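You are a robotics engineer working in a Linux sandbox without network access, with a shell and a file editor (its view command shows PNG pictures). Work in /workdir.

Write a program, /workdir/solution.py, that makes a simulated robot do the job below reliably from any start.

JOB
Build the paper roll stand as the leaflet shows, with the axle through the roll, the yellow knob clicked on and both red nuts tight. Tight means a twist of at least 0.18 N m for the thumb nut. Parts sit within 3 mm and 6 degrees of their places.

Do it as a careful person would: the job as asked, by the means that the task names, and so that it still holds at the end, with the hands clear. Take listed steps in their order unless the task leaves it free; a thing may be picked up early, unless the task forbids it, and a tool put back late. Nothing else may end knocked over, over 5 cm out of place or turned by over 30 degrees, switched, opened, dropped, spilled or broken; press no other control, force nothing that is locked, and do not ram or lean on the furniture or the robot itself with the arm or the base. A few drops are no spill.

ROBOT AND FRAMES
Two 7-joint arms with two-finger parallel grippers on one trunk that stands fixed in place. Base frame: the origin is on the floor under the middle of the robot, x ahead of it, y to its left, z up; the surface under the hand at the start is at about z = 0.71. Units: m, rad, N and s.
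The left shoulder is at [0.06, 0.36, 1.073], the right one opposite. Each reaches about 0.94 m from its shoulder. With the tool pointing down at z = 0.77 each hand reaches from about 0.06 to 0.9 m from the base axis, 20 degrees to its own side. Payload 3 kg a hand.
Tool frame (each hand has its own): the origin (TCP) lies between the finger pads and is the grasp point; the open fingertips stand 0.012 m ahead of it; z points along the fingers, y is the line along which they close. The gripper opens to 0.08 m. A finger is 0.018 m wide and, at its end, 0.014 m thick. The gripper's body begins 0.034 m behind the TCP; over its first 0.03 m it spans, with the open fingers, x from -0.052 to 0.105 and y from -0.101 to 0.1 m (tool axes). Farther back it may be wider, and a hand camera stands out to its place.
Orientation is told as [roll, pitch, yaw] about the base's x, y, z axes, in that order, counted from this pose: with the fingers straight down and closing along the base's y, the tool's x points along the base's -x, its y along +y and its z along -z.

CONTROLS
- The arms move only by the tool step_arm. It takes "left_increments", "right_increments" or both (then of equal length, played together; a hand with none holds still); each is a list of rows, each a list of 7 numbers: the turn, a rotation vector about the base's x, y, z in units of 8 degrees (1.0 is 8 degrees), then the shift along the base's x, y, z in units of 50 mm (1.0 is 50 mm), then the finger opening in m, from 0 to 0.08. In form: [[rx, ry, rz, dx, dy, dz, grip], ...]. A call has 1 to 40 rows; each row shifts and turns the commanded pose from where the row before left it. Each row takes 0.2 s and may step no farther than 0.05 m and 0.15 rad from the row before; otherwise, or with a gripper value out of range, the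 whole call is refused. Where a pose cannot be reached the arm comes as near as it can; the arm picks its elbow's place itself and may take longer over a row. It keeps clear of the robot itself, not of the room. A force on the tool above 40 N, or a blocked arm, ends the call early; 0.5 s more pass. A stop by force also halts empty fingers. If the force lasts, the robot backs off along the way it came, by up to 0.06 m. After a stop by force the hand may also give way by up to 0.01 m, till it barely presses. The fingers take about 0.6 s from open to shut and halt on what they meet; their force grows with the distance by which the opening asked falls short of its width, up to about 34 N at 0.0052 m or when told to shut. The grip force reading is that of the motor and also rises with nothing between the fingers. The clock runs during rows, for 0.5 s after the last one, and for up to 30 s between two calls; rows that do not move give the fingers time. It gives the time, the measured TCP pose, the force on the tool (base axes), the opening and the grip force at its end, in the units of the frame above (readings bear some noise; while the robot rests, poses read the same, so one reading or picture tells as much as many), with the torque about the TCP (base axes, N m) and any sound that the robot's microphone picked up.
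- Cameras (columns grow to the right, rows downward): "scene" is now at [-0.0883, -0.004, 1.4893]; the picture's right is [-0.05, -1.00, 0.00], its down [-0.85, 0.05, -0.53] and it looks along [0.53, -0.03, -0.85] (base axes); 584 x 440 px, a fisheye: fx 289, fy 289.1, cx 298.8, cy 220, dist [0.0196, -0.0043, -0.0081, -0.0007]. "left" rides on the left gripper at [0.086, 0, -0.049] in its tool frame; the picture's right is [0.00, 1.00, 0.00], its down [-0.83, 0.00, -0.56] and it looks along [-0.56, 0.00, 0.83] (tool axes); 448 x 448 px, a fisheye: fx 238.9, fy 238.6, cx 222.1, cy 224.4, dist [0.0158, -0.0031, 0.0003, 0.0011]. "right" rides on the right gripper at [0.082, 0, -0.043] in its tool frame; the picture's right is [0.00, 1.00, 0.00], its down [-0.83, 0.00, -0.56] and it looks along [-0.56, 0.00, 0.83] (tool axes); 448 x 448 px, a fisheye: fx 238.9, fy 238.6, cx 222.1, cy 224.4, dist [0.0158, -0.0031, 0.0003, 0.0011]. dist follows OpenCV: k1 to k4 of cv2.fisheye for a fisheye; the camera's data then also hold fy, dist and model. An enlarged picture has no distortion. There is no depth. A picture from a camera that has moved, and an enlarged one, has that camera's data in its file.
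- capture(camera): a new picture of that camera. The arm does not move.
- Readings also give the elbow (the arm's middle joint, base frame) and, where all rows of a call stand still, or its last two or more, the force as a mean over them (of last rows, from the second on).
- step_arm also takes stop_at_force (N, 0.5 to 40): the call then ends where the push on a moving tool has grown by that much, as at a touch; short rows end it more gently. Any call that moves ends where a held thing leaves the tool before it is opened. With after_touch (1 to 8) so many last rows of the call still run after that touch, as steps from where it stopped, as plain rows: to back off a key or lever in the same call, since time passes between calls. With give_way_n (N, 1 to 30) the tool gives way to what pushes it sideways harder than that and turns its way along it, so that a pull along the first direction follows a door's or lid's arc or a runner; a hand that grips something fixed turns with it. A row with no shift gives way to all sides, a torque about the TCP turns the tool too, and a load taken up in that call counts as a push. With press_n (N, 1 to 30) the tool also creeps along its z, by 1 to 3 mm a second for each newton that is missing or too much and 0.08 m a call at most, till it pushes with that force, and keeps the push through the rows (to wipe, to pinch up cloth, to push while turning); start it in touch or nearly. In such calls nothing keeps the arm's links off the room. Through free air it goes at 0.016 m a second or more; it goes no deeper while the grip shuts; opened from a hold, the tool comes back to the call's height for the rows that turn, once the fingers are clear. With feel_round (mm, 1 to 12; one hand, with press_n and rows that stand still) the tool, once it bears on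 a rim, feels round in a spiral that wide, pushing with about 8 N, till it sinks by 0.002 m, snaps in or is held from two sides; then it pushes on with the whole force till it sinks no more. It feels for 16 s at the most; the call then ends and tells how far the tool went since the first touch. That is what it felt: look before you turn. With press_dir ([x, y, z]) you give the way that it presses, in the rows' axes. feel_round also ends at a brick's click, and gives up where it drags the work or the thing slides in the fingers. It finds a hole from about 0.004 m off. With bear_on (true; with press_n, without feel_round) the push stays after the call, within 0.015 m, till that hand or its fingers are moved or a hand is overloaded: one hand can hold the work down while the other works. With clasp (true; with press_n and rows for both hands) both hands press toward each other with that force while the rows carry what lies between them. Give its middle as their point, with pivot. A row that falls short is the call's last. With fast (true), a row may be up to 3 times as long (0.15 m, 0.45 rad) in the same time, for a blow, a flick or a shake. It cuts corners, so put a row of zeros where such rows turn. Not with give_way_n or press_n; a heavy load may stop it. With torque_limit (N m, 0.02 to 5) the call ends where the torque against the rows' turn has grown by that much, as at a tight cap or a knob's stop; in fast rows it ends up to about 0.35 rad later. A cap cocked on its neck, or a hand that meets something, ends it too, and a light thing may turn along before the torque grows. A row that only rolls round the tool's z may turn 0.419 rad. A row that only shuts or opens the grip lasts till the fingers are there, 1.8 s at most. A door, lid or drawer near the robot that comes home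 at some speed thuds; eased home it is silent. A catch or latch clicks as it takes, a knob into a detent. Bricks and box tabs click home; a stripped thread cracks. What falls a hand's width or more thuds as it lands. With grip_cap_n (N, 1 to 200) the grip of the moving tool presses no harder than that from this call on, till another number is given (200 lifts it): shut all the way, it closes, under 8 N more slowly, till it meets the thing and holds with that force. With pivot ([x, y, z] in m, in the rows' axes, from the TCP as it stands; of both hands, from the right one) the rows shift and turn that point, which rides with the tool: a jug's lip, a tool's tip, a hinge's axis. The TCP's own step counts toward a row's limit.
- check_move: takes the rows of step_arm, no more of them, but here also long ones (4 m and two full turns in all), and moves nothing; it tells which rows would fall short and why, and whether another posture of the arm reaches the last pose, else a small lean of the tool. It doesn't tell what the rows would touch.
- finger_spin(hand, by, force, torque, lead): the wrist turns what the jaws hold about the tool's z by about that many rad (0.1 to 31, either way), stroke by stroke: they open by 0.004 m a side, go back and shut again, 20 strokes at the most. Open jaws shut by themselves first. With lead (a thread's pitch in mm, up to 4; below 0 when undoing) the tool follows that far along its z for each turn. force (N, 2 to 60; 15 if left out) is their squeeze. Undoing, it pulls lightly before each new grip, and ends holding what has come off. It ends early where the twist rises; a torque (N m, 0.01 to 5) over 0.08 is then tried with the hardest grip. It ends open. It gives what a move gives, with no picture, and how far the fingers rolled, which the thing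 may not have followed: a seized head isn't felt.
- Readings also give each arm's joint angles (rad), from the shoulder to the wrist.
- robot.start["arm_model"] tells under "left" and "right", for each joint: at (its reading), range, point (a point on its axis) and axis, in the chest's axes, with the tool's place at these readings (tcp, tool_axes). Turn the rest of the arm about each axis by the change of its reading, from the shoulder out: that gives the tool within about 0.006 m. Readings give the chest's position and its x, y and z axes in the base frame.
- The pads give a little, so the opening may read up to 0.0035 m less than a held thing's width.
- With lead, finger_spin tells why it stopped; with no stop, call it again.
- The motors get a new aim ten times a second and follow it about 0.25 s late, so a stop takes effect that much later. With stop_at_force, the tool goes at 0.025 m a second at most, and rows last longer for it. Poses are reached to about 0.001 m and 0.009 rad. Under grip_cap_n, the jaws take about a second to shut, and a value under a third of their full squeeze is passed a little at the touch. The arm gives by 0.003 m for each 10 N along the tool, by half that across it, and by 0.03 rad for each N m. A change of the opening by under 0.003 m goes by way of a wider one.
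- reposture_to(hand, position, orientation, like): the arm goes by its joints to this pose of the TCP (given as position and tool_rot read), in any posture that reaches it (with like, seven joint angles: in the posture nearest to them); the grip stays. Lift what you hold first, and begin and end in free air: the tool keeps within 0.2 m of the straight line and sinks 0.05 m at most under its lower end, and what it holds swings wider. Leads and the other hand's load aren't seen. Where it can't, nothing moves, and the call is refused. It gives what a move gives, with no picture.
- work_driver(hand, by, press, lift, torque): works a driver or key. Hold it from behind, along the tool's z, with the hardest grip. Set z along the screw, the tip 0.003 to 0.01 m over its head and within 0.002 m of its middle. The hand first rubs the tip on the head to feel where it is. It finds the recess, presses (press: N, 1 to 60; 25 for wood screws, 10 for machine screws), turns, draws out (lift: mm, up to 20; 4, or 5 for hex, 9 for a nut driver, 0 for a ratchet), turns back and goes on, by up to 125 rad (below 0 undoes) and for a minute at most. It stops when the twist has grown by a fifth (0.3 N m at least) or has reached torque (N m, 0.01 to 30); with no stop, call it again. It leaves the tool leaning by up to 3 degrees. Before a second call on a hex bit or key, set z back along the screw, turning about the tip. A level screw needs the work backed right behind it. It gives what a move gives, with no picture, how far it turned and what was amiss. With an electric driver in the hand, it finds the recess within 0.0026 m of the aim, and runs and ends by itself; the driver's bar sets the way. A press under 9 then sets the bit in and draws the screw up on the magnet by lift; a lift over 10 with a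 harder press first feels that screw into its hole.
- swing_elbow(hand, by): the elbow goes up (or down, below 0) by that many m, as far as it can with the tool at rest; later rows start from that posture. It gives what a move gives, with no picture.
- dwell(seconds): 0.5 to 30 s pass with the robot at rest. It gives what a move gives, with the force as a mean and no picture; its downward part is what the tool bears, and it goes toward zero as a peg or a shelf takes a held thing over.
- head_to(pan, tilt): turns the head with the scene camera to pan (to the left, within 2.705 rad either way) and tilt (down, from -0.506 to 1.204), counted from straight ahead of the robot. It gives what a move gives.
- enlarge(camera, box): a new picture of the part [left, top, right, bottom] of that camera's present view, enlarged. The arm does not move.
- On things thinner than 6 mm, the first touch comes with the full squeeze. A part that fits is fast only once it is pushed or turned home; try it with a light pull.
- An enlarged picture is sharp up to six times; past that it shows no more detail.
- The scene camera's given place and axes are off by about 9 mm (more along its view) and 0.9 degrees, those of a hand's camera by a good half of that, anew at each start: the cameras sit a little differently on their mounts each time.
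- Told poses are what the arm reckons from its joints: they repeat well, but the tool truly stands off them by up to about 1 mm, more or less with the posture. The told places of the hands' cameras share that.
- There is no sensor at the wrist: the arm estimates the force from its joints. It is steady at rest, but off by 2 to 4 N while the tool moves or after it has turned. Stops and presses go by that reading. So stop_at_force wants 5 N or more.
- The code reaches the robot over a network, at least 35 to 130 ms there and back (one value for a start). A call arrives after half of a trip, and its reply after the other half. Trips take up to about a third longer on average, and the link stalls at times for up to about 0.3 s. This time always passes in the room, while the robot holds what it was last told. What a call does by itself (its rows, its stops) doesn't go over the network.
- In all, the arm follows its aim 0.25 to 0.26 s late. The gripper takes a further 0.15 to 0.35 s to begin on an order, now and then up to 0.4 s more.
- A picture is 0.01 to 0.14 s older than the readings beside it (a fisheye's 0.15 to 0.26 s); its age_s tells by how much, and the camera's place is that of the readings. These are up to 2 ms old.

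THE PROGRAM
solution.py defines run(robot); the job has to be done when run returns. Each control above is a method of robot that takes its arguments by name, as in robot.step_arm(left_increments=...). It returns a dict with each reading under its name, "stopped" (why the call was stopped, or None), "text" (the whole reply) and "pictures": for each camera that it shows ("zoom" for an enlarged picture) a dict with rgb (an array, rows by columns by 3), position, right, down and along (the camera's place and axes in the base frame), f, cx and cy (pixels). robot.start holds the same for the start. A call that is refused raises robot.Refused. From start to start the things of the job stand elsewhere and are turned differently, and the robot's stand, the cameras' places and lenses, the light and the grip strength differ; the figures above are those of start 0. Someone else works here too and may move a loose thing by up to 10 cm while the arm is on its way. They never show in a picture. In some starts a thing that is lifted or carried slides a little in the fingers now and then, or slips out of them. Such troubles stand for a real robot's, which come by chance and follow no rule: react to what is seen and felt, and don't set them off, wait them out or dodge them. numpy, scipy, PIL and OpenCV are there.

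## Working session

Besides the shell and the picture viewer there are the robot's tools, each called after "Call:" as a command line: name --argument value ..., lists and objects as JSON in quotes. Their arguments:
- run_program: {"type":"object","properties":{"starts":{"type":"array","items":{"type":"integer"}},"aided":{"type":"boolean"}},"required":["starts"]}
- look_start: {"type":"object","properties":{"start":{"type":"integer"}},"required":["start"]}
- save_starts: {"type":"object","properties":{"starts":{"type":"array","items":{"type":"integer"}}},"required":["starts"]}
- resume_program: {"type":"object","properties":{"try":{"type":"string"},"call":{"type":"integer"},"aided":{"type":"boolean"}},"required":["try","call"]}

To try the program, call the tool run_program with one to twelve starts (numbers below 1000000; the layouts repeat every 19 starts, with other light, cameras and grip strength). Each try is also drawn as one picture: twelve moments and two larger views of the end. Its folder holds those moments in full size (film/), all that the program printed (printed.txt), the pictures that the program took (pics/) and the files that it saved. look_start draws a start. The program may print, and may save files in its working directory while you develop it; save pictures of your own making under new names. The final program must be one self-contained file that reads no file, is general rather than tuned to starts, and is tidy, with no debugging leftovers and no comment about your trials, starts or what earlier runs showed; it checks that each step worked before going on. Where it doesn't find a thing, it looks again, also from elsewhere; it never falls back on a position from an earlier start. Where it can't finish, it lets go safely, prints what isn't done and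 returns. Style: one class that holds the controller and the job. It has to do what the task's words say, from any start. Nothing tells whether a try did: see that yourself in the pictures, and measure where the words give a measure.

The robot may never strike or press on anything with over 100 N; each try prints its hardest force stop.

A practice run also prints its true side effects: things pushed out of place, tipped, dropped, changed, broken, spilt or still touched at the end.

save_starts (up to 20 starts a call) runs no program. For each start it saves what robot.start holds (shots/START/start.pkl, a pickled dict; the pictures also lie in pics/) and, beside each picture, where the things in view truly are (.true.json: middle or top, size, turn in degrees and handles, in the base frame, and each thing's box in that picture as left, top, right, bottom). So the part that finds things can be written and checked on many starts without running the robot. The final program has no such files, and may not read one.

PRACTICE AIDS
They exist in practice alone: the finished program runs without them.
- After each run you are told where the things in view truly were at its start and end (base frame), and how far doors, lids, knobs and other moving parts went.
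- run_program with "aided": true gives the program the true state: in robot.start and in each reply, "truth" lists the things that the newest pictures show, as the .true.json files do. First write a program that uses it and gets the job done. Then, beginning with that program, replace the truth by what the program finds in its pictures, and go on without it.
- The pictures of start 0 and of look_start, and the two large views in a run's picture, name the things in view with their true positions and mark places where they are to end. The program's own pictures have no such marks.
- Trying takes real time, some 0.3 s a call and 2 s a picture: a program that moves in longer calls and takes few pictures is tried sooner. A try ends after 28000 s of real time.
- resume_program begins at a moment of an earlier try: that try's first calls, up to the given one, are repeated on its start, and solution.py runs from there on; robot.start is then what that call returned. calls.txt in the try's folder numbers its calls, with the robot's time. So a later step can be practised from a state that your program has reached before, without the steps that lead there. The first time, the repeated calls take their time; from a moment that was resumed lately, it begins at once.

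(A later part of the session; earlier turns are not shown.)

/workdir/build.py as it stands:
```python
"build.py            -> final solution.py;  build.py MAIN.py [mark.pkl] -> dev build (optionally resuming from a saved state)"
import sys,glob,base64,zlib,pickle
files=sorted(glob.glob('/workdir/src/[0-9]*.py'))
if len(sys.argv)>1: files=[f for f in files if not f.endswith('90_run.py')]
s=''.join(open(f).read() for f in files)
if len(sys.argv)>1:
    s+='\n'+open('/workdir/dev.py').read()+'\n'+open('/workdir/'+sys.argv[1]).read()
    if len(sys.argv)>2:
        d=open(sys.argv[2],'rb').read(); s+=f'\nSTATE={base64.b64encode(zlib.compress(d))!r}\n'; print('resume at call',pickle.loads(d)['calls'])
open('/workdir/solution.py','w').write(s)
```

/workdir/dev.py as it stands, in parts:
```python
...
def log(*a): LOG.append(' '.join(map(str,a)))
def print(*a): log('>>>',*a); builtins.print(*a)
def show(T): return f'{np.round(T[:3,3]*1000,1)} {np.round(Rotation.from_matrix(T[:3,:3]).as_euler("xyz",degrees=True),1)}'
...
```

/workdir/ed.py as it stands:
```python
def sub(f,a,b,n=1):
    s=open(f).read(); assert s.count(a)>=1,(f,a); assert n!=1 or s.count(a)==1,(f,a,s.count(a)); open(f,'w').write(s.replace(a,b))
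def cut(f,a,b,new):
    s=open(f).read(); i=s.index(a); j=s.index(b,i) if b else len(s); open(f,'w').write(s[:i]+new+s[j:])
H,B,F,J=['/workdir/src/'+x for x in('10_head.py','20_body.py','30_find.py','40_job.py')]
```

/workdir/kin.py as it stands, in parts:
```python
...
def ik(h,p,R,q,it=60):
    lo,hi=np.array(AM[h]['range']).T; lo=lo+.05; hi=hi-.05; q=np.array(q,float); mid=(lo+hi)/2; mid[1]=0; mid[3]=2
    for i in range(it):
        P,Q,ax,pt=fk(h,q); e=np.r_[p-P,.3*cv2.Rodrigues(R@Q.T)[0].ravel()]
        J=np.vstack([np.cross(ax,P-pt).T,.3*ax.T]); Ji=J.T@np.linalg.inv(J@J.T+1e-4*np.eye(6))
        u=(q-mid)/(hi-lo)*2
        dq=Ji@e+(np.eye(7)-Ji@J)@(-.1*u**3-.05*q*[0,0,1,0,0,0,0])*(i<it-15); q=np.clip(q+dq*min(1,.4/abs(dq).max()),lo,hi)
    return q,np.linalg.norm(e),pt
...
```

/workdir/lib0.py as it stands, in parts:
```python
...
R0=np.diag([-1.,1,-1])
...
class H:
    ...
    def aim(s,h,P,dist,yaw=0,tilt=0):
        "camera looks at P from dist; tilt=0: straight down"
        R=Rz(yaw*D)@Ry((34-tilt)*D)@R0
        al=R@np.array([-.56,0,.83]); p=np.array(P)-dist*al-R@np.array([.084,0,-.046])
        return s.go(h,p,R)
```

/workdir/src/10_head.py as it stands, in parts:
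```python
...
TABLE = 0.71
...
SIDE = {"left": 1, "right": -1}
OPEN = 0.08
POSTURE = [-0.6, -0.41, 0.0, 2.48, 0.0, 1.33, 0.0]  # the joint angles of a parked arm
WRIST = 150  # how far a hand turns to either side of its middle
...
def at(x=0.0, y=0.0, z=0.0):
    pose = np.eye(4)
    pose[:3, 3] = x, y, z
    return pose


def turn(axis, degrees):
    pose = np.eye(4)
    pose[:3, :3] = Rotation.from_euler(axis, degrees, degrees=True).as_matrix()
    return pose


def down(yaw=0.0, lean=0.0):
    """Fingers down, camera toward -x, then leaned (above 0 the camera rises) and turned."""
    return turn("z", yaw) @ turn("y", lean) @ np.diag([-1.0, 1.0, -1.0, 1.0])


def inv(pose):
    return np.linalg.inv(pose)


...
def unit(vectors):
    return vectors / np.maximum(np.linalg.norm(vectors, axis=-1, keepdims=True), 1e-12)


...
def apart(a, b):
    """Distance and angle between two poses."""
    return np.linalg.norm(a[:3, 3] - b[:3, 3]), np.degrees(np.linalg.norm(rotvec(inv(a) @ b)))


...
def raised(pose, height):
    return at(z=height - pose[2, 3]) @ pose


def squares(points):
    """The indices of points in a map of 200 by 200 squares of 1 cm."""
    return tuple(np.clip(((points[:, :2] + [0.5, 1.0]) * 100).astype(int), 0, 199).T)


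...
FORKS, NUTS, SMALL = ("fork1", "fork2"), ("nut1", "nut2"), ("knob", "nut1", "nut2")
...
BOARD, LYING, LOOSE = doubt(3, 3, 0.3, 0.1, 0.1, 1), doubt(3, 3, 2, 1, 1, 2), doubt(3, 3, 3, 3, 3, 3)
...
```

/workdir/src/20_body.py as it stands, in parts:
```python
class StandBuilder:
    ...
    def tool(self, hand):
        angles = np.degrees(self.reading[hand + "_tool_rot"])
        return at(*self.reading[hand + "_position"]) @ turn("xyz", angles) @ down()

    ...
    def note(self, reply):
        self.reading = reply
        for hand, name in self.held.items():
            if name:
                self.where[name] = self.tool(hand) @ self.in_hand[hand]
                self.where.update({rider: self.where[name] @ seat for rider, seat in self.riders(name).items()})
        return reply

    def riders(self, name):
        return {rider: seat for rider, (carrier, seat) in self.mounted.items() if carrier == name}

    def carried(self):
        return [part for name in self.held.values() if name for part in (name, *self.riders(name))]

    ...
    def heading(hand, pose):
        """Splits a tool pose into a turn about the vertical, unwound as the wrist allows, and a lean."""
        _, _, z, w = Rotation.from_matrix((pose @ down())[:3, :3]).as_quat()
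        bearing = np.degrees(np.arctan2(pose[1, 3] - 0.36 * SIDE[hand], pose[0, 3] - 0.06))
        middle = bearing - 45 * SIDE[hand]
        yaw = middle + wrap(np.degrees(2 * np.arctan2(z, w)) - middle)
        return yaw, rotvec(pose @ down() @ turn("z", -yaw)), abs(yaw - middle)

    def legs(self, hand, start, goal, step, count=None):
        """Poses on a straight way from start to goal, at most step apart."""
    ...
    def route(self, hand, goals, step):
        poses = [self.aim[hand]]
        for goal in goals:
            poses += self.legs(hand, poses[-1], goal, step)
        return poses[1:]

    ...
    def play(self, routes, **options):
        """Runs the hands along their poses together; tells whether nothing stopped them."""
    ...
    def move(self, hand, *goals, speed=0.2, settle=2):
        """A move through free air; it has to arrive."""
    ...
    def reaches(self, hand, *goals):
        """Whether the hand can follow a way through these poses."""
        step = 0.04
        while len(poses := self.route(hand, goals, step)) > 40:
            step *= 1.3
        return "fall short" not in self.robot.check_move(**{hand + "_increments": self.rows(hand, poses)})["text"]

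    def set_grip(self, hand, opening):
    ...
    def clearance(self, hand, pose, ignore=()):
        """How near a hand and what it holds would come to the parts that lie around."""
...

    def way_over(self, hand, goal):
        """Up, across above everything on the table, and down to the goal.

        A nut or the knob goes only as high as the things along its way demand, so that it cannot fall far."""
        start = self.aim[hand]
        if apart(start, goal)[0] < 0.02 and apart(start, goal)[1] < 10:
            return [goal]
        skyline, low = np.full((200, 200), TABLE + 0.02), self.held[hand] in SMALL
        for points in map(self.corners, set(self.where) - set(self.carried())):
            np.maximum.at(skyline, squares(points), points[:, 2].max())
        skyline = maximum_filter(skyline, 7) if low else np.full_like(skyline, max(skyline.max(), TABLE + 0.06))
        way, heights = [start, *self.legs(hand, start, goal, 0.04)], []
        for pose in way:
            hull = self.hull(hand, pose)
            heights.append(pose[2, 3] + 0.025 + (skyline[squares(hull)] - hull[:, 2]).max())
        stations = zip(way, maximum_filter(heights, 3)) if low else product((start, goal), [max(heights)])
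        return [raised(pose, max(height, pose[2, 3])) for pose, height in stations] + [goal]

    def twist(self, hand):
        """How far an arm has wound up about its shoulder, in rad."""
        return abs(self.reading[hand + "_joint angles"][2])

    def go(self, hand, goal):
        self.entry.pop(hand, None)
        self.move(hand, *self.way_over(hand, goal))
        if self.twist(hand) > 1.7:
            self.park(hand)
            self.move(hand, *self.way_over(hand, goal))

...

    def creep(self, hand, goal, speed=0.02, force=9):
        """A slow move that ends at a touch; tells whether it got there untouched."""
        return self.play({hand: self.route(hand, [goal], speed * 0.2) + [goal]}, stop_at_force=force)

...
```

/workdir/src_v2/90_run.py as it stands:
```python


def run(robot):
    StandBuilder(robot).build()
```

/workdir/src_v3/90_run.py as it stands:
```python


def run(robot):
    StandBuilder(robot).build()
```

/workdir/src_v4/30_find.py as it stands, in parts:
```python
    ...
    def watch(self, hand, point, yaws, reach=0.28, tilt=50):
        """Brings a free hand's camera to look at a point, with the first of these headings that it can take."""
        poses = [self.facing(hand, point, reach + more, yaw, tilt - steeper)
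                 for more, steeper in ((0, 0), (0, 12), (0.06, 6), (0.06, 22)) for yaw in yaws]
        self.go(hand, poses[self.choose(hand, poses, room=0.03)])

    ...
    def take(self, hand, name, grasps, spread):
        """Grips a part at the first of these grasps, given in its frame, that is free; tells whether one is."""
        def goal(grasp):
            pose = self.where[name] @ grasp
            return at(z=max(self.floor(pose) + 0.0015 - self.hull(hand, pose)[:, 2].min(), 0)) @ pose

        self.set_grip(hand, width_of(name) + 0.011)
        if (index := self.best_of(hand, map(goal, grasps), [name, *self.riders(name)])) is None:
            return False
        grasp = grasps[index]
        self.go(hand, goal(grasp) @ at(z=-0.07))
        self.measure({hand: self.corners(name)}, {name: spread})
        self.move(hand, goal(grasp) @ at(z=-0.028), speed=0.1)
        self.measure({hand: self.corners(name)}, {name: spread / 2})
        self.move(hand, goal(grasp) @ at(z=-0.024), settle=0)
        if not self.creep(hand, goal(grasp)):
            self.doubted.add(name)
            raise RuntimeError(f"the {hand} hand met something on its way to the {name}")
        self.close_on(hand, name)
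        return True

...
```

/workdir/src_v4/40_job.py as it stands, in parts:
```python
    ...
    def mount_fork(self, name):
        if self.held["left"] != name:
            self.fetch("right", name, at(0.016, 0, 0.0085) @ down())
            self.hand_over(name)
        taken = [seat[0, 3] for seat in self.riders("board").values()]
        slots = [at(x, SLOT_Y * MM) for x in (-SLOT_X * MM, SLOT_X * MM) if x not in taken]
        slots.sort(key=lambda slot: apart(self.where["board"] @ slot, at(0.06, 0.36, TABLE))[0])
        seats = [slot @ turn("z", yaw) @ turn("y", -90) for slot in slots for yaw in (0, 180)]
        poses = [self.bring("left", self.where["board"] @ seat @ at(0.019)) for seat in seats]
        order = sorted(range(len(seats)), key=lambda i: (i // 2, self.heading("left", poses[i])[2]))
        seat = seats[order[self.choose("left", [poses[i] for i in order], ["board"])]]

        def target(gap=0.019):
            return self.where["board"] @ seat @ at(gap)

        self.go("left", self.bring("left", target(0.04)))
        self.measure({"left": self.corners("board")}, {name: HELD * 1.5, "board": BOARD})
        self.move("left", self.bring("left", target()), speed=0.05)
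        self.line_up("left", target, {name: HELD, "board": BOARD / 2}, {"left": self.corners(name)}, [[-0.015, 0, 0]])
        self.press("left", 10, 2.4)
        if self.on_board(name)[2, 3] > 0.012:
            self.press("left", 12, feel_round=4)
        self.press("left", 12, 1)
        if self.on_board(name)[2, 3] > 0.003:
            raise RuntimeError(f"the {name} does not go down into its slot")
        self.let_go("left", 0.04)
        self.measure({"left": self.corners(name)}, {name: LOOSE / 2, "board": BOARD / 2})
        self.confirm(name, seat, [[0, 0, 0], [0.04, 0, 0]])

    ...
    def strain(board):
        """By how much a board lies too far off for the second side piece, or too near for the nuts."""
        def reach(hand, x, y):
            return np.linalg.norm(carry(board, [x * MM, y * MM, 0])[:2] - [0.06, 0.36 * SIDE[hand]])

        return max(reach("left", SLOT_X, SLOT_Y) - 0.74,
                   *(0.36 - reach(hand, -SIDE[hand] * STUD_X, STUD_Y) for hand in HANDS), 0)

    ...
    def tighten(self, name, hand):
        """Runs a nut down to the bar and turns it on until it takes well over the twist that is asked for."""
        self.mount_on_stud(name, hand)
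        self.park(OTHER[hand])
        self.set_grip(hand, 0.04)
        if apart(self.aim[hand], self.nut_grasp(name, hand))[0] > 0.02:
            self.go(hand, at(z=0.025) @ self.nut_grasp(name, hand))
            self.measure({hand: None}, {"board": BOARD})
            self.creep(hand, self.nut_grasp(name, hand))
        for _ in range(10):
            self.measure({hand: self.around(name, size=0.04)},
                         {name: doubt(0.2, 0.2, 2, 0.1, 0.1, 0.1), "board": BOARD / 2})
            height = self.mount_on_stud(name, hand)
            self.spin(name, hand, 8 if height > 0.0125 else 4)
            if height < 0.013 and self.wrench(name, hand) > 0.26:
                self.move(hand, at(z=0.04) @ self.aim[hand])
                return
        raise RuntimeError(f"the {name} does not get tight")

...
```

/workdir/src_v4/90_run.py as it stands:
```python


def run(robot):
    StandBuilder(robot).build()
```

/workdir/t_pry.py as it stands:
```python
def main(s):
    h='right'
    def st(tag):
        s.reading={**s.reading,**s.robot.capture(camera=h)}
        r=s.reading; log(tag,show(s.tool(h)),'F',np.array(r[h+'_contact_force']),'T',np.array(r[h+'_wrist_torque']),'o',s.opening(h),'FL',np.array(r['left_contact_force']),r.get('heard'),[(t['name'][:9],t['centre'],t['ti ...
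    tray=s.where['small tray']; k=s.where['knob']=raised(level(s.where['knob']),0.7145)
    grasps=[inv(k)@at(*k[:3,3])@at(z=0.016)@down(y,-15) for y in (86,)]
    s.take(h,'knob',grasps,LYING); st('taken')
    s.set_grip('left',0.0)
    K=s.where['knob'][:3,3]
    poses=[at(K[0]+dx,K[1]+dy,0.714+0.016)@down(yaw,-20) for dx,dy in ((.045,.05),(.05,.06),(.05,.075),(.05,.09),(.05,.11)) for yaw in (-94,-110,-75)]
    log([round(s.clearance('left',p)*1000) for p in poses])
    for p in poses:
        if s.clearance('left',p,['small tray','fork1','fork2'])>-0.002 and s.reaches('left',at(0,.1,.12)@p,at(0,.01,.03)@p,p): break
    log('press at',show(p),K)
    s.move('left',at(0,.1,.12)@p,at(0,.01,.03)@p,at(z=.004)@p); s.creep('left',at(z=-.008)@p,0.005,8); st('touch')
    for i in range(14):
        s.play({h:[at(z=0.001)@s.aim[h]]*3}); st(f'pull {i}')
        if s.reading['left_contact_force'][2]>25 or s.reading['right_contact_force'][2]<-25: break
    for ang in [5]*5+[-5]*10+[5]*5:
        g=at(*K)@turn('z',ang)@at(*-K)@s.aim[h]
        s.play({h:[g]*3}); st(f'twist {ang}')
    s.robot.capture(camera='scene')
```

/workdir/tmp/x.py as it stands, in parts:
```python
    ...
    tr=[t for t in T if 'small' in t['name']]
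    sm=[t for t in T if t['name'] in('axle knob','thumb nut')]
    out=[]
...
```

```bash
cd /workdir; cat runs/031_start18/log.txt | cut -c1-270 | sed "s/'axle knob', //; s/'small bla', //"
```

```text
taken [ 357.1 -563.6 1059.8] [180.  -15.  145.6] F [ 0.7 -1.4 -0.6] T [ 0.08  0.07 -0.12] o 0.0386 FL [-0.6  0.3  0.6] None [([0.32, -0.38, 0.725], 0, 176.0), ([0.431, -0.344, 0.715], 0, -94.0)]
[1, 1, 1, 1, 1, 1, 1, 1, 1, -5, -5, -5, -5, -5, -5]
press at [ 364.  -330.6  730. ] [180.  20.  86.] [ 0.32 -0.38  0.71]
 #46 t=100 step_arm {'stop_at_force': 8} l [ 364.3 -330.9  728.8] F[ 2.1 -0.9  1. ] T[-0.02  0.5  -0.07] o0.0 stopped in row 12 (left hand): the force on the tool changed by as much as was asked; the commanded pose now lies on the row's line, as far along as the tool go
touch [ 357.1 -563.6 1059.8] [180.  -15.  145.6] F [-1.1  0.1 -0.8] T [-0.22 -0.11 -0.07] o 0.0386 FL [ 2.1 -0.9  1. ] None [([0.32, -0.38, 0.725], 0, 176.0), ([0.431, -0.344, 0.715], 0, -94.0)]
pull 0 [ 356.9 -563.3 1060.8] [180.  -15.  145.6] F [-1.6 -0.4 -0.7] T [-0.12 -0.18 -0.15] o 0.0386 FL [ 2.2 -1.8  0.5] None [([0.32, -0.38, 0.725], 0, 176.0), ([0.431, -0.344, 0.715], 0, -94.0)]
pull 1 [ 357.  -563.4 1061.9] [180.  -15.  145.6] F [-1.8 -0.4 -0.3] T [-0.1  -0.15 -0.12] o 0.0386 FL [ 2.1 -1.8  0.7] None [([0.32, -0.38, 0.725], 0, 176.0), ([0.431, -0.344, 0.715], 0, -94.0)]
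pull 2 [ 357.1 -563.4 1062.8] [180.  -15.  145.6] F [-1.3 -0.1 -0.9] T [-0.14 -0.11 -0.13] o 0.0386 FL [ 1.5 -1.7  0.5] None [([0.32, -0.38, 0.725], 0, 176.0), ([0.431, -0.344, 0.715], 0, -94.0)]
pull 3 [ 357.3 -563.5 1063.8] [180.  -15.  145.6] F [-1.  -1.1 -1.1] T [-0.03  0.   -0.14] o 0.0386 FL [ 0.6 -1.2 -0.3] None [([0.32, -0.38, 0.725], 0, 176.0), ([0.431, -0.344, 0.715], 0, -94.0)]
pull 4 [ 357.  -563.5 1064.8] [180.  -15.  145.6] F [-1.  -1.6 -1.4] T [-0.03  0.07 -0.18] o 0.0386 FL [ 0.9 -1.4  0.1] None [([0.32, -0.38, 0.725], 0, 176.0), ([0.431, -0.344, 0.715], 0, -94.0)]
pull 5 [ 356.8 -563.5 1065.8] [180.  -15.  145.6] F [-1.2 -1.2 -1.3] T [-0.01  0.15 -0.25] o 0.0386 FL [ 1.8 -1.8 -0.7] None [([0.32, -0.38, 0.725], 0, 176.0), ([0.431, -0.344, 0.715], 0, -94.0)]
pull 6 [ 357.  -563.6 1066.9] [180.  -15.  145.6] F [-1.3 -1.6 -1.5] T [ 0.05  0.16 -0.26] o 0.0386 FL [ 1.7 -1.7 -0.6] None [([0.32, -0.38, 0.725], 0, 176.0), ([0.431, -0.344, 0.715], 0, -94.0)]
pull 7 [ 356.8 -563.4 1067.8] [180.  -15.  145.6] F [-0.8 -0.7 -1.1] T [ 0.04  0.15 -0.19] o 0.0386 FL [ 0.9 -2.7 -0.3] None [([0.32, -0.38, 0.725], 0, 176.0), ([0.431, -0.344, 0.715], 0, -94.0)]
pull 8 [ 357.1 -563.6 1068.9] [180.  -15.  145.6] F [-1.  -0.7 -0.8] T [ 0.02  0.11 -0.16] o 0.0386 FL [ 1.4 -2.4 -0.1] None [([0.32, -0.38, 0.725], 0, 176.0), ([0.431, -0.344, 0.715], 0, -94.0)]
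pull 9 [ 356.9 -563.5 1069.8] [180.  -15.  145.6] F [-1.4 -0.3 -1.1] T [-0.03  0.02 -0.12] o 0.0386 FL [ 1.9 -1.8 -0.9] None [([0.32, -0.38, 0.725], 0, 176.0), ([0.431, -0.344, 0.715], 0, -94.0)]
pull 10 [ 357.1 -563.4 1070.9] [180.  -15.  145.6] F [-0.9  0.2 -1.4] T [-0.07  0.05  0.  ] o 0.0386 FL [ 2.3 -2.  -0.7] None [([0.32, -0.38, 0.725], 0, 176.0), ([0.431, -0.344, 0.715], 0, -94.0)]
pull 11 [ 356.7 -563.5 1071.8] [180.  -15.  145.6] F [-0.4  0.6 -1.5] T [-0.15  0.09 -0.01] o 0.0386 FL [ 2.1 -1.8 -0.1] None [([0.32, -0.38, 0.725], 0, 176.0), ([0.431, -0.344, 0.715], 0, -94.0)]
pull 12 [ 357.  -563.5 1072.7] [180.  -15.  145.6] F [-0.7  0.  -1.3] T [-0.13  0.05 -0.06] o 0.0386 FL [ 2.  -1.9 -0.2] None [([0.32, -0.38, 0.725], 0, 176.0), ([0.431, -0.344, 0.715], 0, -94.0)]
pull 13 [ 356.8 -563.6 1073.7] [180.  -15.  145.6] F [-1.2 -0.4 -1.4] T [-0.14  0.04 -0.05] o 0.0386 FL [ 2.1 -2.3  0. ] None [([0.32, -0.38, 0.725], 0, 176.0), ([0.431, -0.344, 0.715], 0, -94.0)]
twist 5 [ 373.2 -559.4 1073.5] [180.  -15.  150.6] F [-1.4 -0.7 -0.7] T [ 0.02 -0.18 -0.02] o 0.0386 FL [ 1.  -2.5  0.6] None [([0.32, -0.38, 0.725], 0, 176.0), ([0.431, -0.344, 0.715], 0, -94.0)]
twist 5 [ 388.2 -553.9 1074. ] [179.9 -15.  155.4] F [ 0.3 -2.5 -1.7] T [ 0.13  0.15 -0.04] o 0.0386 FL [ 1.8 -2.6 -0.1] None [([0.32, -0.38, 0.725], 0, 176.0), ([0.431, -0.344, 0.715], 0, -94.0)]
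twist 5 [ 403.6 -547.4 1074.1] [179.9 -15.  160.5] F [ 1.1 -1.4 -1.5] T [ 0.24  0.42 -0.3 ] o 0.0386 FL [ 1.6 -1.7 -0.4] None [([0.32, -0.38, 0.725], 0, 176.0), ([0.431, -0.344, 0.715], 0, -94.0)]
twist 5 [ 416.9 -539.6 1074.1] [179.8 -15.  165.8] F [ 0.5 -0.6 -1.6] T [ 0.05  0.18 -0.12] o 0.0386 FL [ 0.5 -1.8 -0.8] None [([0.32, -0.38, 0.725], 0, 176.0), ([0.431, -0.344, 0.715], 0, -94.0)]
twist 5 [ 430.4 -529.9 1073.5] [179.8 -15.  170.8] F [ 0.1 -0.4 -2.3] T [-0.02  0.06 -0.14] o 0.0386 FL [ 1.4 -2.1  0.2] None [([0.32, -0.38, 0.725], 0, 176.0), ([0.431, -0.344, 0.715], 0, -94.0)]
twist -5 [ 417.4 -539.2 1074.2] [179.8 -14.9 165.6] F [ 0.7 -0.4 -1.4] T [-0.11 -0.01 -0.29] o 0.0386 FL [ 1.  -1.3  2. ] None [([0.32, -0.38, 0.725], 0, 176.0), ([0.431, -0.344, 0.715], 0, -94.0)]
twist -5 [ 403.3 -547.1 1073.7] [179.9 -15.  160.6] F [ 1.3 -0.2 -1.7] T [ 0.02  0.15 -0.05] o 0.0386 FL [ 0.8 -2.3  1.1] None [([0.32, -0.38, 0.725], 0, 176.0), ([0.431, -0.344, 0.715], 0, -94.0)]
twist -5 [ 387.9 -554.1 1073.5] [-180.   -15.   155.7] F [ 0.3 -0.9 -0.9] T [ 0.11  0.1  -0.29] o 0.0386 FL [ 1.1 -2.7  0.6] None [([0.32, -0.38, 0.725], 0, 176.0), ([0.431, -0.344, 0.715], 0, -94.0)]
twist -5 [ 372.9 -559.3 1073.9] [180.  -15.1 150.7] F [-0.6 -0.8 -0.5] T [ 0.1   0.02 -0.2 ] o 0.0386 FL [ 1.3 -1.6 -0.2] None [([0.32, -0.38, 0.725], 0, 176.0), ([0.432, -0.344, 0.715], 0, -94.0)]
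twist -5 [ 357.4 -563.5 1074.2] [-179.9  -15.1  145.6] F [ 0.1 -0.6 -1. ] T [0.09 0.03 0.  ] o 0.0386 FL [ 1.2 -2.5 -0.1] None [([0.32, -0.38, 0.725], 0, 176.0), ([0.432, -0.344, 0.715], 0, -94.0)]
twist -5 [ 340.4 -565.9 1074. ] [-179.9  -15.1  140.6] F [ 0.5 -1.1 -0.6] T [-0.01 -0.07 -0.27] o 0.0386 FL [ 1.6 -1.1  1.2] None [([0.32, -0.38, 0.725], 0, 176.0), ([0.432, -0.344, 0.715], 0, -94.0)]
twist -5 [ 324.8 -567.2 1073.7] [-179.9  -15.1  135.6] F [ 0.2 -2.1 -1.1] T [ 0.23  0.11 -0.16] o 0.0386 FL [ 1.2 -1.5  0.4] None [([0.32, -0.38, 0.725], 0, 176.0), ([0.432, -0.344, 0.715], 0, -94.0)]
twist -5 [ 308.3 -566.9 1073.9] [-179.8  -15.1  130.5] F [ 0.2 -1.1 -0.8] T [ 0.07  0.01 -0.15] o 0.0386 FL [ 1.5 -1.6  0.5] None [([0.32, -0.38, 0.725], 0, 176.0), ([0.432, -0.344, 0.715], 0, -94.0)]
twist -5 [ 292.1 -565.5 1073.7] [179.8 -14.9 125.6] F [-0.1 -2.3  0. ] T [ 0.14  0.08 -0.2 ] o 0.0386 FL [ 0.2 -0.2 -0.8] None [([0.32, -0.38, 0.725], 0, 176.0), ([0.432, -0.344, 0.715], 0, -94.0)]
twist -5 [ 276.6 -562.  1074.1] [179.9 -15.  120.7] F [-0.9 -1.  -0.1] T [-0.03  0.03 -0.29] o 0.0386 FL [ 0.  -0.5  0.1] None [([0.32, -0.38, 0.725], 0, 176.0), ([0.432, -0.344, 0.715], 0, -94.0)]
twist 5 [ 292.2 -565.2 1073.8] [179.9 -15.  125.6] F [ 0.3 -2.3 -0.6] T [ 0.03  0.04 -0.13] o 0.0386 FL [ 1.5 -1.4  0.5] None [([0.32, -0.38, 0.725], 0, 176.0), ([0.432, -0.344, 0.715], 0, -94.0)]
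twist 5 [ 308.2 -567.1 1073.8] [179.9 -14.9 130.7] F [-0.3 -2.7 -0.5] T [ 0.22 -0.01 -0.25] o 0.0386 FL [-0.2 -2.9  0.2] None [([0.32, -0.38, 0.725], 0, 176.0), ([0.432, -0.344, 0.715], 0, -94.0)]
twist 5 [ 324.7 -567.  1073.9] [179.9 -15.  135.6] F [ 0.4 -1.2 -0.7] T [ 0.03  0.1  -0.24] o 0.0386 FL [ 0.  -2.  -0.8] None [([0.32, -0.38, 0.725], 0, 176.0), ([0.432, -0.344, 0.715], 0, -94.0)]
twist 5 [ 340.9 -566.2 1074. ] [179.8 -14.9 140.5] F [-0.7 -1.3 -1.7] T [ 0.07  0.   -0.23] o 0.0386 FL [ 1.  -2.4  0.7] None [([0.32, -0.38, 0.725], 0, 176.0), ([0.432, -0.345, 0.715], 0, -94.0)]
twist 5 [ 356.6 -563.8 1073.9] [-179.9  -15.2  145.3] F [-0.1 -0.6 -0.9] T [-0.12 -0.03 -0.34] o 0.0386 FL [-0.6 -1.4 -0.4] None [([0.32, -0.38, 0.725], 0, 176.0), ([0.432, -0.345, 0.715], 0, -94.0)]
```

```bash
cd /workdir && python3 - <<'E'
s=open('t_pry.py').read()
s=s.replace("down(y,-15) for y in (86,)]","down(y,0) for y in (86,60,45,30,0)]").replace("s.take(h,'knob',grasps,LYING); st('taken')","assert s.take(h,'knob',grasps,LYING); st('taken')")
s=s.replace("((.045,.05),(.05,.06),(.05,.075),(.05,.09),(.05,.11)) for yaw in (-94,-110,-75)]","((.045,.05),(.05,.06),(.05,.075),(.05,.09),(.05,.11),(.05,.125)) for yaw in (-94,-110,-130,-75)]")
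s=s.replace("log([round(s.clearance('left',p)*1000) for p in poses])","log([round(s.clearance('left',p,['small tray','fork1','fork2'])*1000) for p in poses])")
s=s.replace("range(14)","range(10)").replace("at(z=0.001)@s.aim[h]","at(z=0.0015)@s.aim[h]").replace("[5]*5+[-5]*10+[5]*5","[8]*4+[-8]*8")
s=s.replace("log(tag,show(s.tool(h)),","log(tag,round(s.tool(h)[2,3]*1000,1),").replace("(t['name'][:9],t['centre'],t['tilt'],t['yaw'])","(t['centre'][2],t['tilt'],t['yaw'])")
s=s.replace("s.creep('left',at(z=-.008)@p,0.005,8)","s.creep('left',at(z=-.008)@p,0.005,12)")
open('t_pry.py','w').write(s)
E
python3 build.py t_pry.py runs/028_start18/mark_1.pkl
```

```text
resume at call 39
```

Call:
resume_program --try "028_start18" --call 39 --aided true

```text
start 18: the program ran to its end; ended at 127 s after 20 calls; force stops 0; side effects: roll knob is still touched; picture: runs/032_start18/film.png
truly, at the start (base frame, m): roll stand board middle [0.405, -0.039, 0.731], turned 87.0 degrees; forked side piece middle [0.471, -0.302, 0.72], turned 9.0 degrees; forked side piece middle [0.468, -0.392, 0.72], turned 10.0 degrees; wooden axle middle [0.39, 0.349, 0.729], turned 171.0 degrees; drawing paper roll middle [0.457, 0.339, 0.742], turned 171.0 degrees; pen ledge middle [0.547, 0.325, 0.729], turned -99.0 degrees; paper clamp bar middle [0.341, 0.357, 0.726], turned -99.0 degrees; thumb nut middle [0.263, 0.028, 0.718], turned 34.0 degrees; thumb nut middle [0.281, -0.305, 0.718], turned 98.0 degrees; axle knob middle [0.32, -0.38, 0.725], turned 176.0 degrees; small black parts tray middle [0.431, -0.344, 0.715], turned -94.0 degrees; pine green marker cap middle [0.737, -0.341, 0.826], turned -74.0 degrees; salmon marker cap middle [0.749, -0.33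, 0.829], turned -101.0 degrees; emerald green marker cap middle [0.683, -0.197, 0.716], turned -77.0 degrees; lilac marker cap middle [0.735, -0.381, 0.82], turned 26.0 degrees; yellow marker cap middle [0.762, -0.322, 0.825], turned -96.0 degrees
truly, at the end (base frame, m): roll stand board middle [0.405, -0.039, 0.731], turned 87.0 degrees; forked side piece middle [0.471, -0.302, 0.72], turned -51.0 degrees; forked side piece middle [0.469, -0.392, 0.72], turned -51.0 degrees; wooden axle middle [0.39, 0.349, 0.729], turned 171.0 degrees; drawing paper roll middle [0.457, 0.339, 0.742], turned 171.0 degrees; pen ledge middle [0.547, 0.325, 0.729], turned -99.0 degrees; paper clamp bar middle [0.341, 0.357, 0.726], turned -99.0 degrees; thumb nut middle [0.263, 0.028, 0.718], turned 34.0 degrees; thumb nut middle [0.281, -0.305, 0.718], turned 98.0 degrees; axle knob middle [0.32, -0.38, 0.725], turned 176.0 degrees; small black parts tray middle [0.432, -0.344, 0.715], turned -94.0 degrees; emerald green marker cap middle [0.683, -0.197, 0.716], turned -77.0 degrees; rose pink marker cap middle [0.697, -0.189, 0.716], turned -79.0 degrees; emerald green marker middle [0.695, -0.251, 0.716], turned -79.0 degrees; peach marker cap middle [0.714, -0.208, 0.716], turned -77.0 degrees; rose pink marker middle [0.708, -0.243, 0.716], turned -77.0 degrees
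Traceback (most recent call last):
  File "solution.py", line 1704, in run
    try: main(s)
         ~~~~^^^
  File "solution.py", line 1723, in main
    s.move('left',at(0,.1,.12)@p,at(0,.01,.03)@p,at(z=.004)@p); s.creep('left',at(z=-.008)@p,0.005,12); st('touch')
    ~~~~~~^^^^^^^^^^^^^^^^^^^^^^^^^^^^^^^^^^^^^^^^^^^^^^^^^^^^
  File "solution.py", line 467, in move
    raise RuntimeError(f"the {hand} hand did not arrive ({self.reading['stopped'] or 'it fell short'})")
RuntimeError: the left hand did not arrive (it fell short)
```

```bash
cd /workdir; cat runs/032_start18/log.txt | cut -c1-200
```

```text
 #46 t=105 reposture_to {'hand': 'right'} r [ 357.  -563.1 1059.8] F[ 0.3 -2.5 -0.4] T[ 0.21  0.26 -0.2 ] o38.6[-0.6  -0.4   0.    2.48 -0.    1.33  0.  ] 
 meas 1-1 #48 knob 0.84 [0.9 1.1 1.7] [-0.5  0.3 -0. ]
 meas 2-2 #51 knob 0.83 [ 0.2  0.2 -0.2] [0.1 0.  0. ]
 #53 t=118 step_arm {'stop_at_force': 9} r [ 320.6 -378.7  732.5] F[-2.2 -0.3  1.7] T[ 0.02 -0.21 -0.19] o38.6 
taken 732.5 F [-3.1 -0.1  1.6] T [-0.03 -0.24 -0.16] o 0.0274 FL [ 0.8 -1.1  0.2] None [(0.725, 0, 176.0), (0.715, 0, -94.0)]
[-11, -14, -16, -15, -3, -7, -15, -6, 0, -8, -7, -4, -5, -5, 2, -5, -5, -5, -5, -5, -5, -5, -7, -5]
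 #57 check: left hand would fall short: row 20, 21, 22, 23, 24 (row 20: the arm would meet the other arm; short by 0.025 m and 0.07 rad; no clear posture reaches the last pose from here; it does with 
 #58 check: left hand would fall short: row 23, 24, 25, 26, 27 (row 23: the arm would meet the other arm; short by 0.01 m and 0.035 rad; no clear posture reaches the last pose from here; it does with 
press at [ 370.2 -254.4  730. ] [-180.   20.  105.] [ 0.32 -0.38  0.72]
 #59 t=127 step_arm {} l [ 369.6 -187.1  815.8] F[-0.2 -0.6  2.3] T[0.14 0.38 0.15] o0.0 left hand out of reach, approached as far as the arm can: row 21 (row 21: the arm would meet the other arm; sho
>>> Traceback (most recent call last):
  File "solution.py", line 1704, in run
    try: main(s)
         ~~~~^^^
  File "solution.py", line 1723, in main
    s.move('left',at(0,.1,.12)@p,at(0,.01,.03)@p,at(z=.004)@p); s.creep('left',at(z=-.008)@p,0.005,12); st('touch')
    ~~~~~~^^^^^^^^^^^^^^^^^^^^^^^^^^^^^^^^^^^^^^^^^^^^^^^^^^^^
  File "solution.py", line 467, in move
    raise RuntimeError(f"the {hand} hand did not arrive ({self.reading['stopped'] or 'it fell short'})")
RuntimeError: the left hand did not arrive (it fell short)
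```

```bash
cd /workdir
python3 - <<'E'
from ed import *
cut(B,"    def way_over(self, hand, goal):","    def twist(self, hand):",'''    def way_over(self, hand, goal):
        """Up, across above everything on the table, and down to the goal.

        The way bends round the room by the shoulder, which a hand can enter only low down. There, and with a nut
        or the knob, which should not fall far, it goes only as high as the things along it demand."""
        start, shoulder = self.aim[hand], SHOULDER[hand]
        if apart(start, goal)[0] < 0.02 and apart(start, goal)[1] < 10:
            return [goal]
        skyline = np.full((200, 200), TABLE + 0.02)
        for points in map(self.corners, set(self.where) - set(self.carried())):
            np.maximum.at(skyline, squares(points), points[:, 2].max())
        skyline = maximum_filter(skyline, 7)
        way, heights = [start, *self.legs(hand, start, goal, 0.04)], []
        radii = np.array([np.linalg.norm(pose[:2, 3] - shoulder) for pose in way])
        steps = 0.04 * np.arange(len(way))
        wider = np.maximum(radii, np.minimum(np.minimum(radii[0] + steps, radii[-1] + steps[::-1]), NEAR))
        way = [at(*unit(pose[:2, 3] - shoulder) * more) @ pose for pose, more in zip(way, wider - radii)]
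        for pose, radius in zip(way, wider):
            hull = self.hull(hand, pose)
            low = self.held[hand] in SMALL or radius < NEAR - 0.01
            ground = skyline[squares(hull)] if low else max(skyline.max(), TABLE + 0.06)
            heights.append(pose[2, 3] + 0.025 + (ground - hull[:, 2]).max())
        heights = maximum_filter(heights, 3)
        return [raised(pose, max(height, pose[2, 3])) for pose, height in zip(way, heights)] + [goal]

''')
E
sed -n '/def legs/,/def rows/p' src/20_body.py >/dev/null; python3 - <<'E'
exec(open('/workdir/kin.py').read())
for z in (.73,.77,.8,.83,.86,.9,.95,1.0,1.06):
    row=[]
    for r in (.22,.25,.28,.31,.34,.37,.42,.5,.6):
        q,e,_=ik('right',np.array([.06+r,-.36,z]),R0,[0,0,0,2.4,0,.8,0],120)
        row.append(f'{q[1]:5.2f}/{q[3]:.2f}/{q[5]:5.2f}' if e<1e-3 and abs(q[2])<.1 else '      ---      ')
    print(z,*row)
E
```

```text
0.73       ---             ---        0.41/2.97/-0.24  0.41/2.89/-0.16  0.42/2.81/-0.09  0.44/2.72/-0.03  0.49/2.58/ 0.08  0.58/2.32/ 0.23  0.74/1.96/ 0.44
0.77       ---             ---             ---        0.22/2.95/-0.03  0.25/2.86/ 0.03  0.29/2.77/ 0.08  0.35/2.62/ 0.17  0.47/2.36/ 0.31  0.65/2.00/ 0.50
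0.8       ---             ---             ---        0.07/2.98/ 0.09  0.12/2.89/ 0.13  0.17/2.80/ 0.17  0.25/2.64/ 0.25  0.39/2.38/ 0.37  0.58/2.02/ 0.55
0.83       ---             ---             ---             ---       -0.01/2.91/ 0.24  0.05/2.82/ 0.27  0.15/2.66/ 0.33  0.31/2.40/ 0.44  0.51/2.03/ 0.60
0.86       ---             ---             ---             ---       -0.13/2.92/ 0.36 -0.06/2.82/ 0.38  0.06/2.67/ 0.42  0.23/2.40/ 0.51  0.45/2.03/ 0.66
0.9       ---             ---             ---             ---       -0.29/2.91/ 0.52 -0.20/2.82/ 0.52 -0.06/2.66/ 0.54  0.14/2.40/ 0.61  0.38/2.03/ 0.74
0.95       ---             ---             ---       -0.56/2.96/ 0.74 -0.44/2.87/ 0.71 -0.34/2.78/ 0.70 -0.19/2.63/ 0.70  0.03/2.37/ 0.74  0.29/2.01/ 0.84
1.0       ---             ---       -0.82/2.97/ 0.99 -0.68/2.89/ 0.93 -0.56/2.81/ 0.89 -0.45/2.73/ 0.86 -0.29/2.58/ 0.85 -0.05/2.33/ 0.87  0.23/1.96/ 0.95
1.06 -1.18/2.97/ 1.35 -1.03/2.91/ 1.26 -0.89/2.85/ 1.18 -0.77/2.78/ 1.13 -0.65/2.71/ 1.08 -0.54/2.63/ 1.05 -0.37/2.49/ 1.02 -0.13/2.25/ 1.02  0.17/1.89/ 1.09<string>:17: RuntimeWarning: divide by zero encountered in scalar divide
```

```bash
cd /workdir && python3 - <<'E'
from ed import *
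sub(H,'OPEN = 0.08\n','SHOULDER = {hand: np.array([0.06, 0.36 * side]) for hand, side in SIDE.items()}\nNEAR = 0.36  # nearer than this to its shoulder, a hand is cramped\nOPEN = 0.08\n')
sub(B,"""        bearing = np.degrees(np.arctan2(pose[1, 3] - 0.36 * SIDE[hand], pose[0, 3] - 0.06))
        middle = bearing - 45 * SIDE[hand]
""","""        middle = np.degrees(np.arctan2(*(pose[:2, 3] - SHOULDER[hand])[::-1])) - 45 * SIDE[hand]
""")
sub(B,"self.legs(hand, start, goal, 0.04)], []","self.legs(hand, start, goal, 0.036)], []")
sub(B,"steps = 0.04 * np.arange(len(way))","steps = 0.03 * np.arange(len(way))")
sub(B,"""        step = 0.04
        while len(poses := self.route(hand, goals, step)) > 40:
            step *= 1.3
        return "fall short" not in self.robot.check_move(**{hand + "_increments": self.rows(hand, poses)})["text"]
""","""        poses = self.route(hand, goals, 0.04)
        rows = self.rows(hand, poses[::-(len(poses) // 40 + 1)][::-1])
        return "fall short" not in self.robot.check_move(**{hand + "_increments": rows})["text"]
""")
cut(B,"    def go(self, hand, goal):","    def creep(",'''    def parking_place(self, hand):
        return at(*SHOULDER[hand], 1.06) @ turn("z", -SIDE[hand] * np.degrees(POSTURE[0])) @ at(NEAR) @ down(0, 15)

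    def parked(self, hand):
        return apart(self.tool(hand), self.parking_place(hand))[0] < 0.005 and self.twist(hand) < 0.6

    def go(self, hand, goal):
        """Takes a hand to a pose; an arm that cannot follow, or winds up, starts afresh from its parking place."""
        self.entry.pop(hand, None)
        if not self.parked(hand) and self.reaches(hand, *(way := self.way_over(hand, goal))):
            self.move(hand, *way)
            if self.twist(hand) < 1.7 or np.linalg.norm(goal[:2, 3] - SHOULDER[hand]) < NEAR:
                return
        self.park(hand)
        if not self.reaches(hand, *(way := self.way_over(hand, goal))):
            raise RuntimeError(f"the {hand} hand has no way to get there")
        self.move(hand, *way)

    def park(self, hand):
        """Takes a hand up and to its side, and unwinds the arm there."""
        self.entry.pop(hand, None)
        place, start = self.parking_place(hand), self.aim[hand]
        if apart(start, place)[0] > 0.005:
            outward = at(*SHOULDER[hand] + 0.45 * unit(start[:2, 3] - SHOULDER[hand]), 0.95) @ inv(at(*start[:3, 3]))
            ways = (self.way_over(hand, goal) for goal in (place, outward @ start))
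            way = next((way for way in ways if self.reaches(hand, *way)), [at(z=0.1) @ start])
            if not self.play({hand: self.route(hand, way, 0.04) + way[-1:] * 2}):
                raise RuntimeError(f"the {hand} hand met something")
        if not self.parked(hand):
            angles = Rotation.from_matrix((place @ down())[:3, :3]).as_euler("xyz")
            self.note(self.robot.reposture_to(hand=hand, position=place[:3, 3].tolist(), orientation=angles.tolist(),
                                              like=POSTURE))
            self.aim[hand] = self.tool(hand)

    def choose(self, hand, poses, ignore=(), room=0.003):
        if (index := self.best_of(hand, poses, ignore, room)) is None:
            raise RuntimeError(f"the {hand} hand has no way to get there")
        return index

    def best_of(self, hand, poses, ignore=(), room=0.003, back=0.0):
        """The index of the first pose that the hand can take up clear of things, else of the clearest one.

        It comes to the pose along its fingers, from that far back."""
        poses = {i: pose for i, pose in enumerate(poses) if self.heading(hand, pose)[2] < WRIST}
        gaps = {i: min(self.clearance(hand, pose, ignore), room) for i, pose in poses.items()}
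        free = [i for i in sorted(gaps, key=lambda i: -gaps[i])[:40] if gaps[i] > -0.002]
        while free:
            for i in free:
                if self.reaches(hand, *self.way_over(hand, poses[i] @ at(z=-back)), poses[i]):
                    return i
            if self.parked(hand):
                break
            self.park(hand)
        return None

''')
sub(F,"[name, *self.riders(name)])) is None:","[name, *self.riders(name)], back=0.07)) is None:")
sub(F,"for more, steeper in ((0, 0), (0, 12), (0.06, 6), (0.06, 22)) for yaw in yaws]","for more, steeper in ((0, 0), (0, 12), (0.06, 6), (0.06, 22), (0.03, 45)) for yaw in yaws]")
sub(J,"[:2] - [0.06, 0.36 * SIDE[hand]])","[:2] - SHOULDER[hand])")
sub(J,"*(0.36 - reach(hand","*(NEAR - reach(hand")
sub(J,"at(0.06, 0.36, TABLE))[0])","at(*SHOULDER[\"left\"], TABLE))[0])")
E
for s in 8 14 16; do echo "=== $s"; awk '/begin mount_bar/,0' runs/028_start$s/log.txt | grep -v "check\|dwell\|recover\|^!!\|^== T" | cut -c1-220 | head -12; done;  for s in 11 15 17; do echo "=== $s"; awk '/begin mount_bar/,/begin mount_nut/' runs/028_start$s/log.txt | grep -v "check\|dwell\|recover\|^!!\|^== T" | cut -c1-220 | head -8; done
```

```text
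=== 8
== begin mount_bar ()
 meas 95-95 #308 bar 0.91 [-1.5  0.7  0.1] [ 0. -0. -0.]
 meas 96-96 #310 bar 0.91 [-0.4  0.7  0. ] [-0.  0.  0.]
 #312 t=530 step_arm {'stop_at_force': 9} l [385.8 461.8 735.4] F[-0.6  1.   1.8] T[0.16 0.1  0.2 ] o32.8 stopped in row 8 (left hand): the force on the tool changed by as much as was asked; the commanded pose now lies o
>>> Trouble: the left hand met something on its way to the bar.
 spot bar view 72 [393.9 324.2 724.1] [-3.3  0.6 93.9] 0.91*1.0 0.91*1.0 0.90*1.0 0.90*1.0 0.89*1.0 0.87*1.0 0.81*0.9 0.81*0.9
 examine bar views 73 True [395.8 323.8 722.2] [-4.8 -0.5 94.1] 0.90 0.90 0.90 0.86 0.63
 fit 97 #328 v[73, 74] bar 0.90 [ 0. -0.  0.] [-0. -0.  0.] [0.9, 0.89]
 meas 98-98 #335 bar 0.91 [ 0.2 -0.3 -0.4] [-2.6 -0.2 -0.1]
 meas 99-99 #337 bar 0.90 [ 0.1 -0.4 -0.1] [-0.6 -0.1 -0. ]
 #339 t=579 step_arm {'stop_at_force': 9} l [388.  423.5 735.6] F[1.1 1.3 0.6] T[-0.02  0.06 -0.1 ] o32.9 
 #344 t=586 step_arm {'stop_at_force': 6} l [386.8 424.1 736.3] F[-0.3 -0.6  0. ] T[ 0.09 -0.02  0.26] o21.4 
=== 14
== begin mount_bar ()
 meas 99-99 #274 bar 0.89 [-4.   0.9  0.1] [0.  0.  0.1]
 meas 100-100 #277 bar 0.91 [0.  0.1 0. ] [0. 0. 0.]
 #279 t=454 step_arm {'stop_at_force': 9} l [345.4 592.8 735.6] F[-0.1 -0.9  3.2] T[0.   0.09 0.08] o32.8 stopped in row 8 (left hand): the force on the tool changed by as much as was asked; the commanded pose now lies o
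>>> Trouble: the left hand met something on its way to the bar.
 spot bar view 75 [346.3 453.3 724.6] [ 3.1  0.9 90.9] 0.90*1.0 0.89*1.0 0.89*1.0 0.88*1.0 0.86*1.0 0.86*0.9 0.86*0.9 0.85*0.8
 examine bar views 76 True [348.9 453.5 721.7] [-5.9 -0.1 91. ] 0.89 0.89 0.89 0.73 0.80
 fit 101 #295 v[76, 77] bar 0.89 [-0. -0. -0.] [0. 0. 0.] [0.9, 0.88]
 meas 102-102 #302 bar 0.84 [-1.9 -1.5  0.2] [-0.  -0.  -0.1]
 meas 103-103 #304 bar 0.90 [-0.4  0.8  0. ] [ 0.  0. -0.]
 #306 t=502 step_arm {'stop_at_force': 9} l [344.6 594.  738.3] F[-0.6 -1.5  2.6] T[-0.06 -0.12  0.  ] o33.1 stopped in row 7 (left hand): the force on the tool changed by as much as was asked; the commanded pose now lie
>>> Trouble: the left hand met something on its way to the bar.
=== 16
== begin mount_bar ()
 meas 109-109 #310 bar 0.91 [-0.9  0.3  0.2] [ 0.  -0.  -0.1]
 meas 110-110 #312 bar 0.91 [-0.2  0.2  0.1] [0. 0. 0.]
 #314 t=542 step_arm {'stop_at_force': 9} l [390.5 451.6 735. ] F[-0.8 -0.7  1.9] T[ 0.18 -0.14 -0.01] o33.3 stopped in row 8 (left hand): the force on the tool changed by as much as was asked; the commanded pose now lie
>>> Trouble: the left hand met something on its way to the bar.
 #321 t=556 reposture_to {'hand': 'left'} l [ 356.9  563.1 1060.2] F[-2.8 -1.7  2. ] T[ 0.33 -0.36  0.21] o79.8[-0.59 -0.41 -0.01  2.48 -0.01  1.32  0.  ] 
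 spot bar view 81 [421.4 315.7 726.1] [-14.9  -3.4 103.5] 0.90*1.0 0.90*1.0 0.90*1.0 0.90*1.0 0.88*1.0 0.88*1.0 0.87*0.9 0.87*0.9
 examine bar views 82 True [420.2 318.4 722. ] [ -2.2   0.2 102.8] 0.88 0.88 0.88 0.87 0.86
 fit 111 #330 v[82, 83] bar 0.88 [-0. -0.  0.] [ 0. -0. -0.] [0.85, 0.91]
 meas 112-112 #337 bar 0.90 [-0.4  0.2 -0. ] [-0.   0.1 -0.1]
 meas 113-113 #339 bar 0.91 [0.2 0.1 0. ] [0. 0. 0.]
 #341 t=595 step_arm {'stop_at_force': 9} l [389.7 453.7 736.5] F[-0.3 -0.1  3.1] T[0.17 0.08 0.24] o32.8 stopped in row 7 (left hand): the force on the tool changed by as much as was asked; the commanded pose now lies o
=== 11
== begin mount_bar ()
 meas 137-137 #427 bar 0.89 [-1.2  3.1  0.8] [-0.3  0.6 -0.4]
 meas 138-138 #430 bar 0.90 [0.5 0.2 0.7] [-0.  -0.8 -0. ]
 #432 t=726 step_arm {'stop_at_force': 9} l [548.5 420.  737. ] F[ 0.2 -1.8  0.2] T[ 0.19  0.24 -0.1 ] o32.9 
 #436 t=733 step_arm {'stop_at_force': 6} l [544.1 419.3 737.2] F[1.1 0.7 3.3] T[-0.32  0.06  0.12] o20.9 
 examine bar views 109 True [548.5 319.3 724.5] [ 13.1   0.5 -85.4] 0.87 0.87 0.85 0.76 0.75
 fit 139 #445 v[109, 110] bar 0.87 [ 0. -0. -0.] [-0.  0.  0.] [0.87, 0.84]
 meas 140-140 #450 bar 0.88 [-2.2  0.6  0.2] [-4.9  0.7 -0.2]
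=== 15
== begin mount_bar ()
 meas 105-105 #303 bar 0.91 [-2.9  2.5  2.2] [ 0.1  0.  -0.1]
 meas 106-106 #305 bar 0.92 [-0.1  0.1 -1.2] [-0.1 -0.2 -0. ]
 #307 t=504 step_arm {'stop_at_force': 9} l [464.1 327.2 737.4] F[-0.6 -1.8  0.3] T[0.19 0.07 0.09] o33.7 
 #311 t=510 step_arm {'stop_at_force': 6} l [461.2 324.1 737.2] F[0.5 0.1 2.9] T[0.   0.13 0.11] o20.7 
 examine bar views 81 True [469.5 421.6 724.8] [ 12.7   1.1 -94.1] 0.78 0.79 0.70 0.60 0.68
 fit 107 #320 v[81, 82] bar 0.70 [ 0. -0. -0.] [0. 0. 0.] [0.79, 0.65]
 meas 108-108 #325 bar 0.84 [-2.5 -0.  -0.1] [-0.   0.  -0.3]
=== 17
== begin mount_bar ()
 meas 132-132 #387 bar 0.87 [-2.3 -0.2  0.3] [-0.  -0.  -0.2]
 meas 133-133 #389 bar 0.90 [-0.1  0.1  0. ] [-0.  0. -0.]
 #391 t=670 step_arm {'stop_at_force': 9} l [502.  493.1 734.9] F[-2.3  2.5  5.5] T[-0.08  0.02  0.13] o33.0 
 meas 134-136 #394 bar 0.90/0.89/0.90 [ 1.5  0.9 -1.8] [-0.3  0.9  0.8]
 meas 137-139 #399 bar 0.88/0.88/0.88 [-0.6 -1.  -3.7] [-0.7 -0.6 -0.3] | board 0.85/0.85 [-0.2 -4.3  0.3] [-0.  -0.1  0.5]
 meas 140-142 #402 bar 0.89/0.89/0.89 [0.5 0.4 0.2] [0.4 0.5 0.1] | board 0.83/0.83 [-0.   1.6  0. ] [-0.1 -0.  -0.2]
 meas 143-145 #405 bar 0.89/0.90/0.89 [ 0.1 -0.1  0.3] [ 0.   0.  -0.1] | board 0.84/0.83 [ 0.2  0.3 -0. ] [ 0.1  0.1 -0.2]
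```

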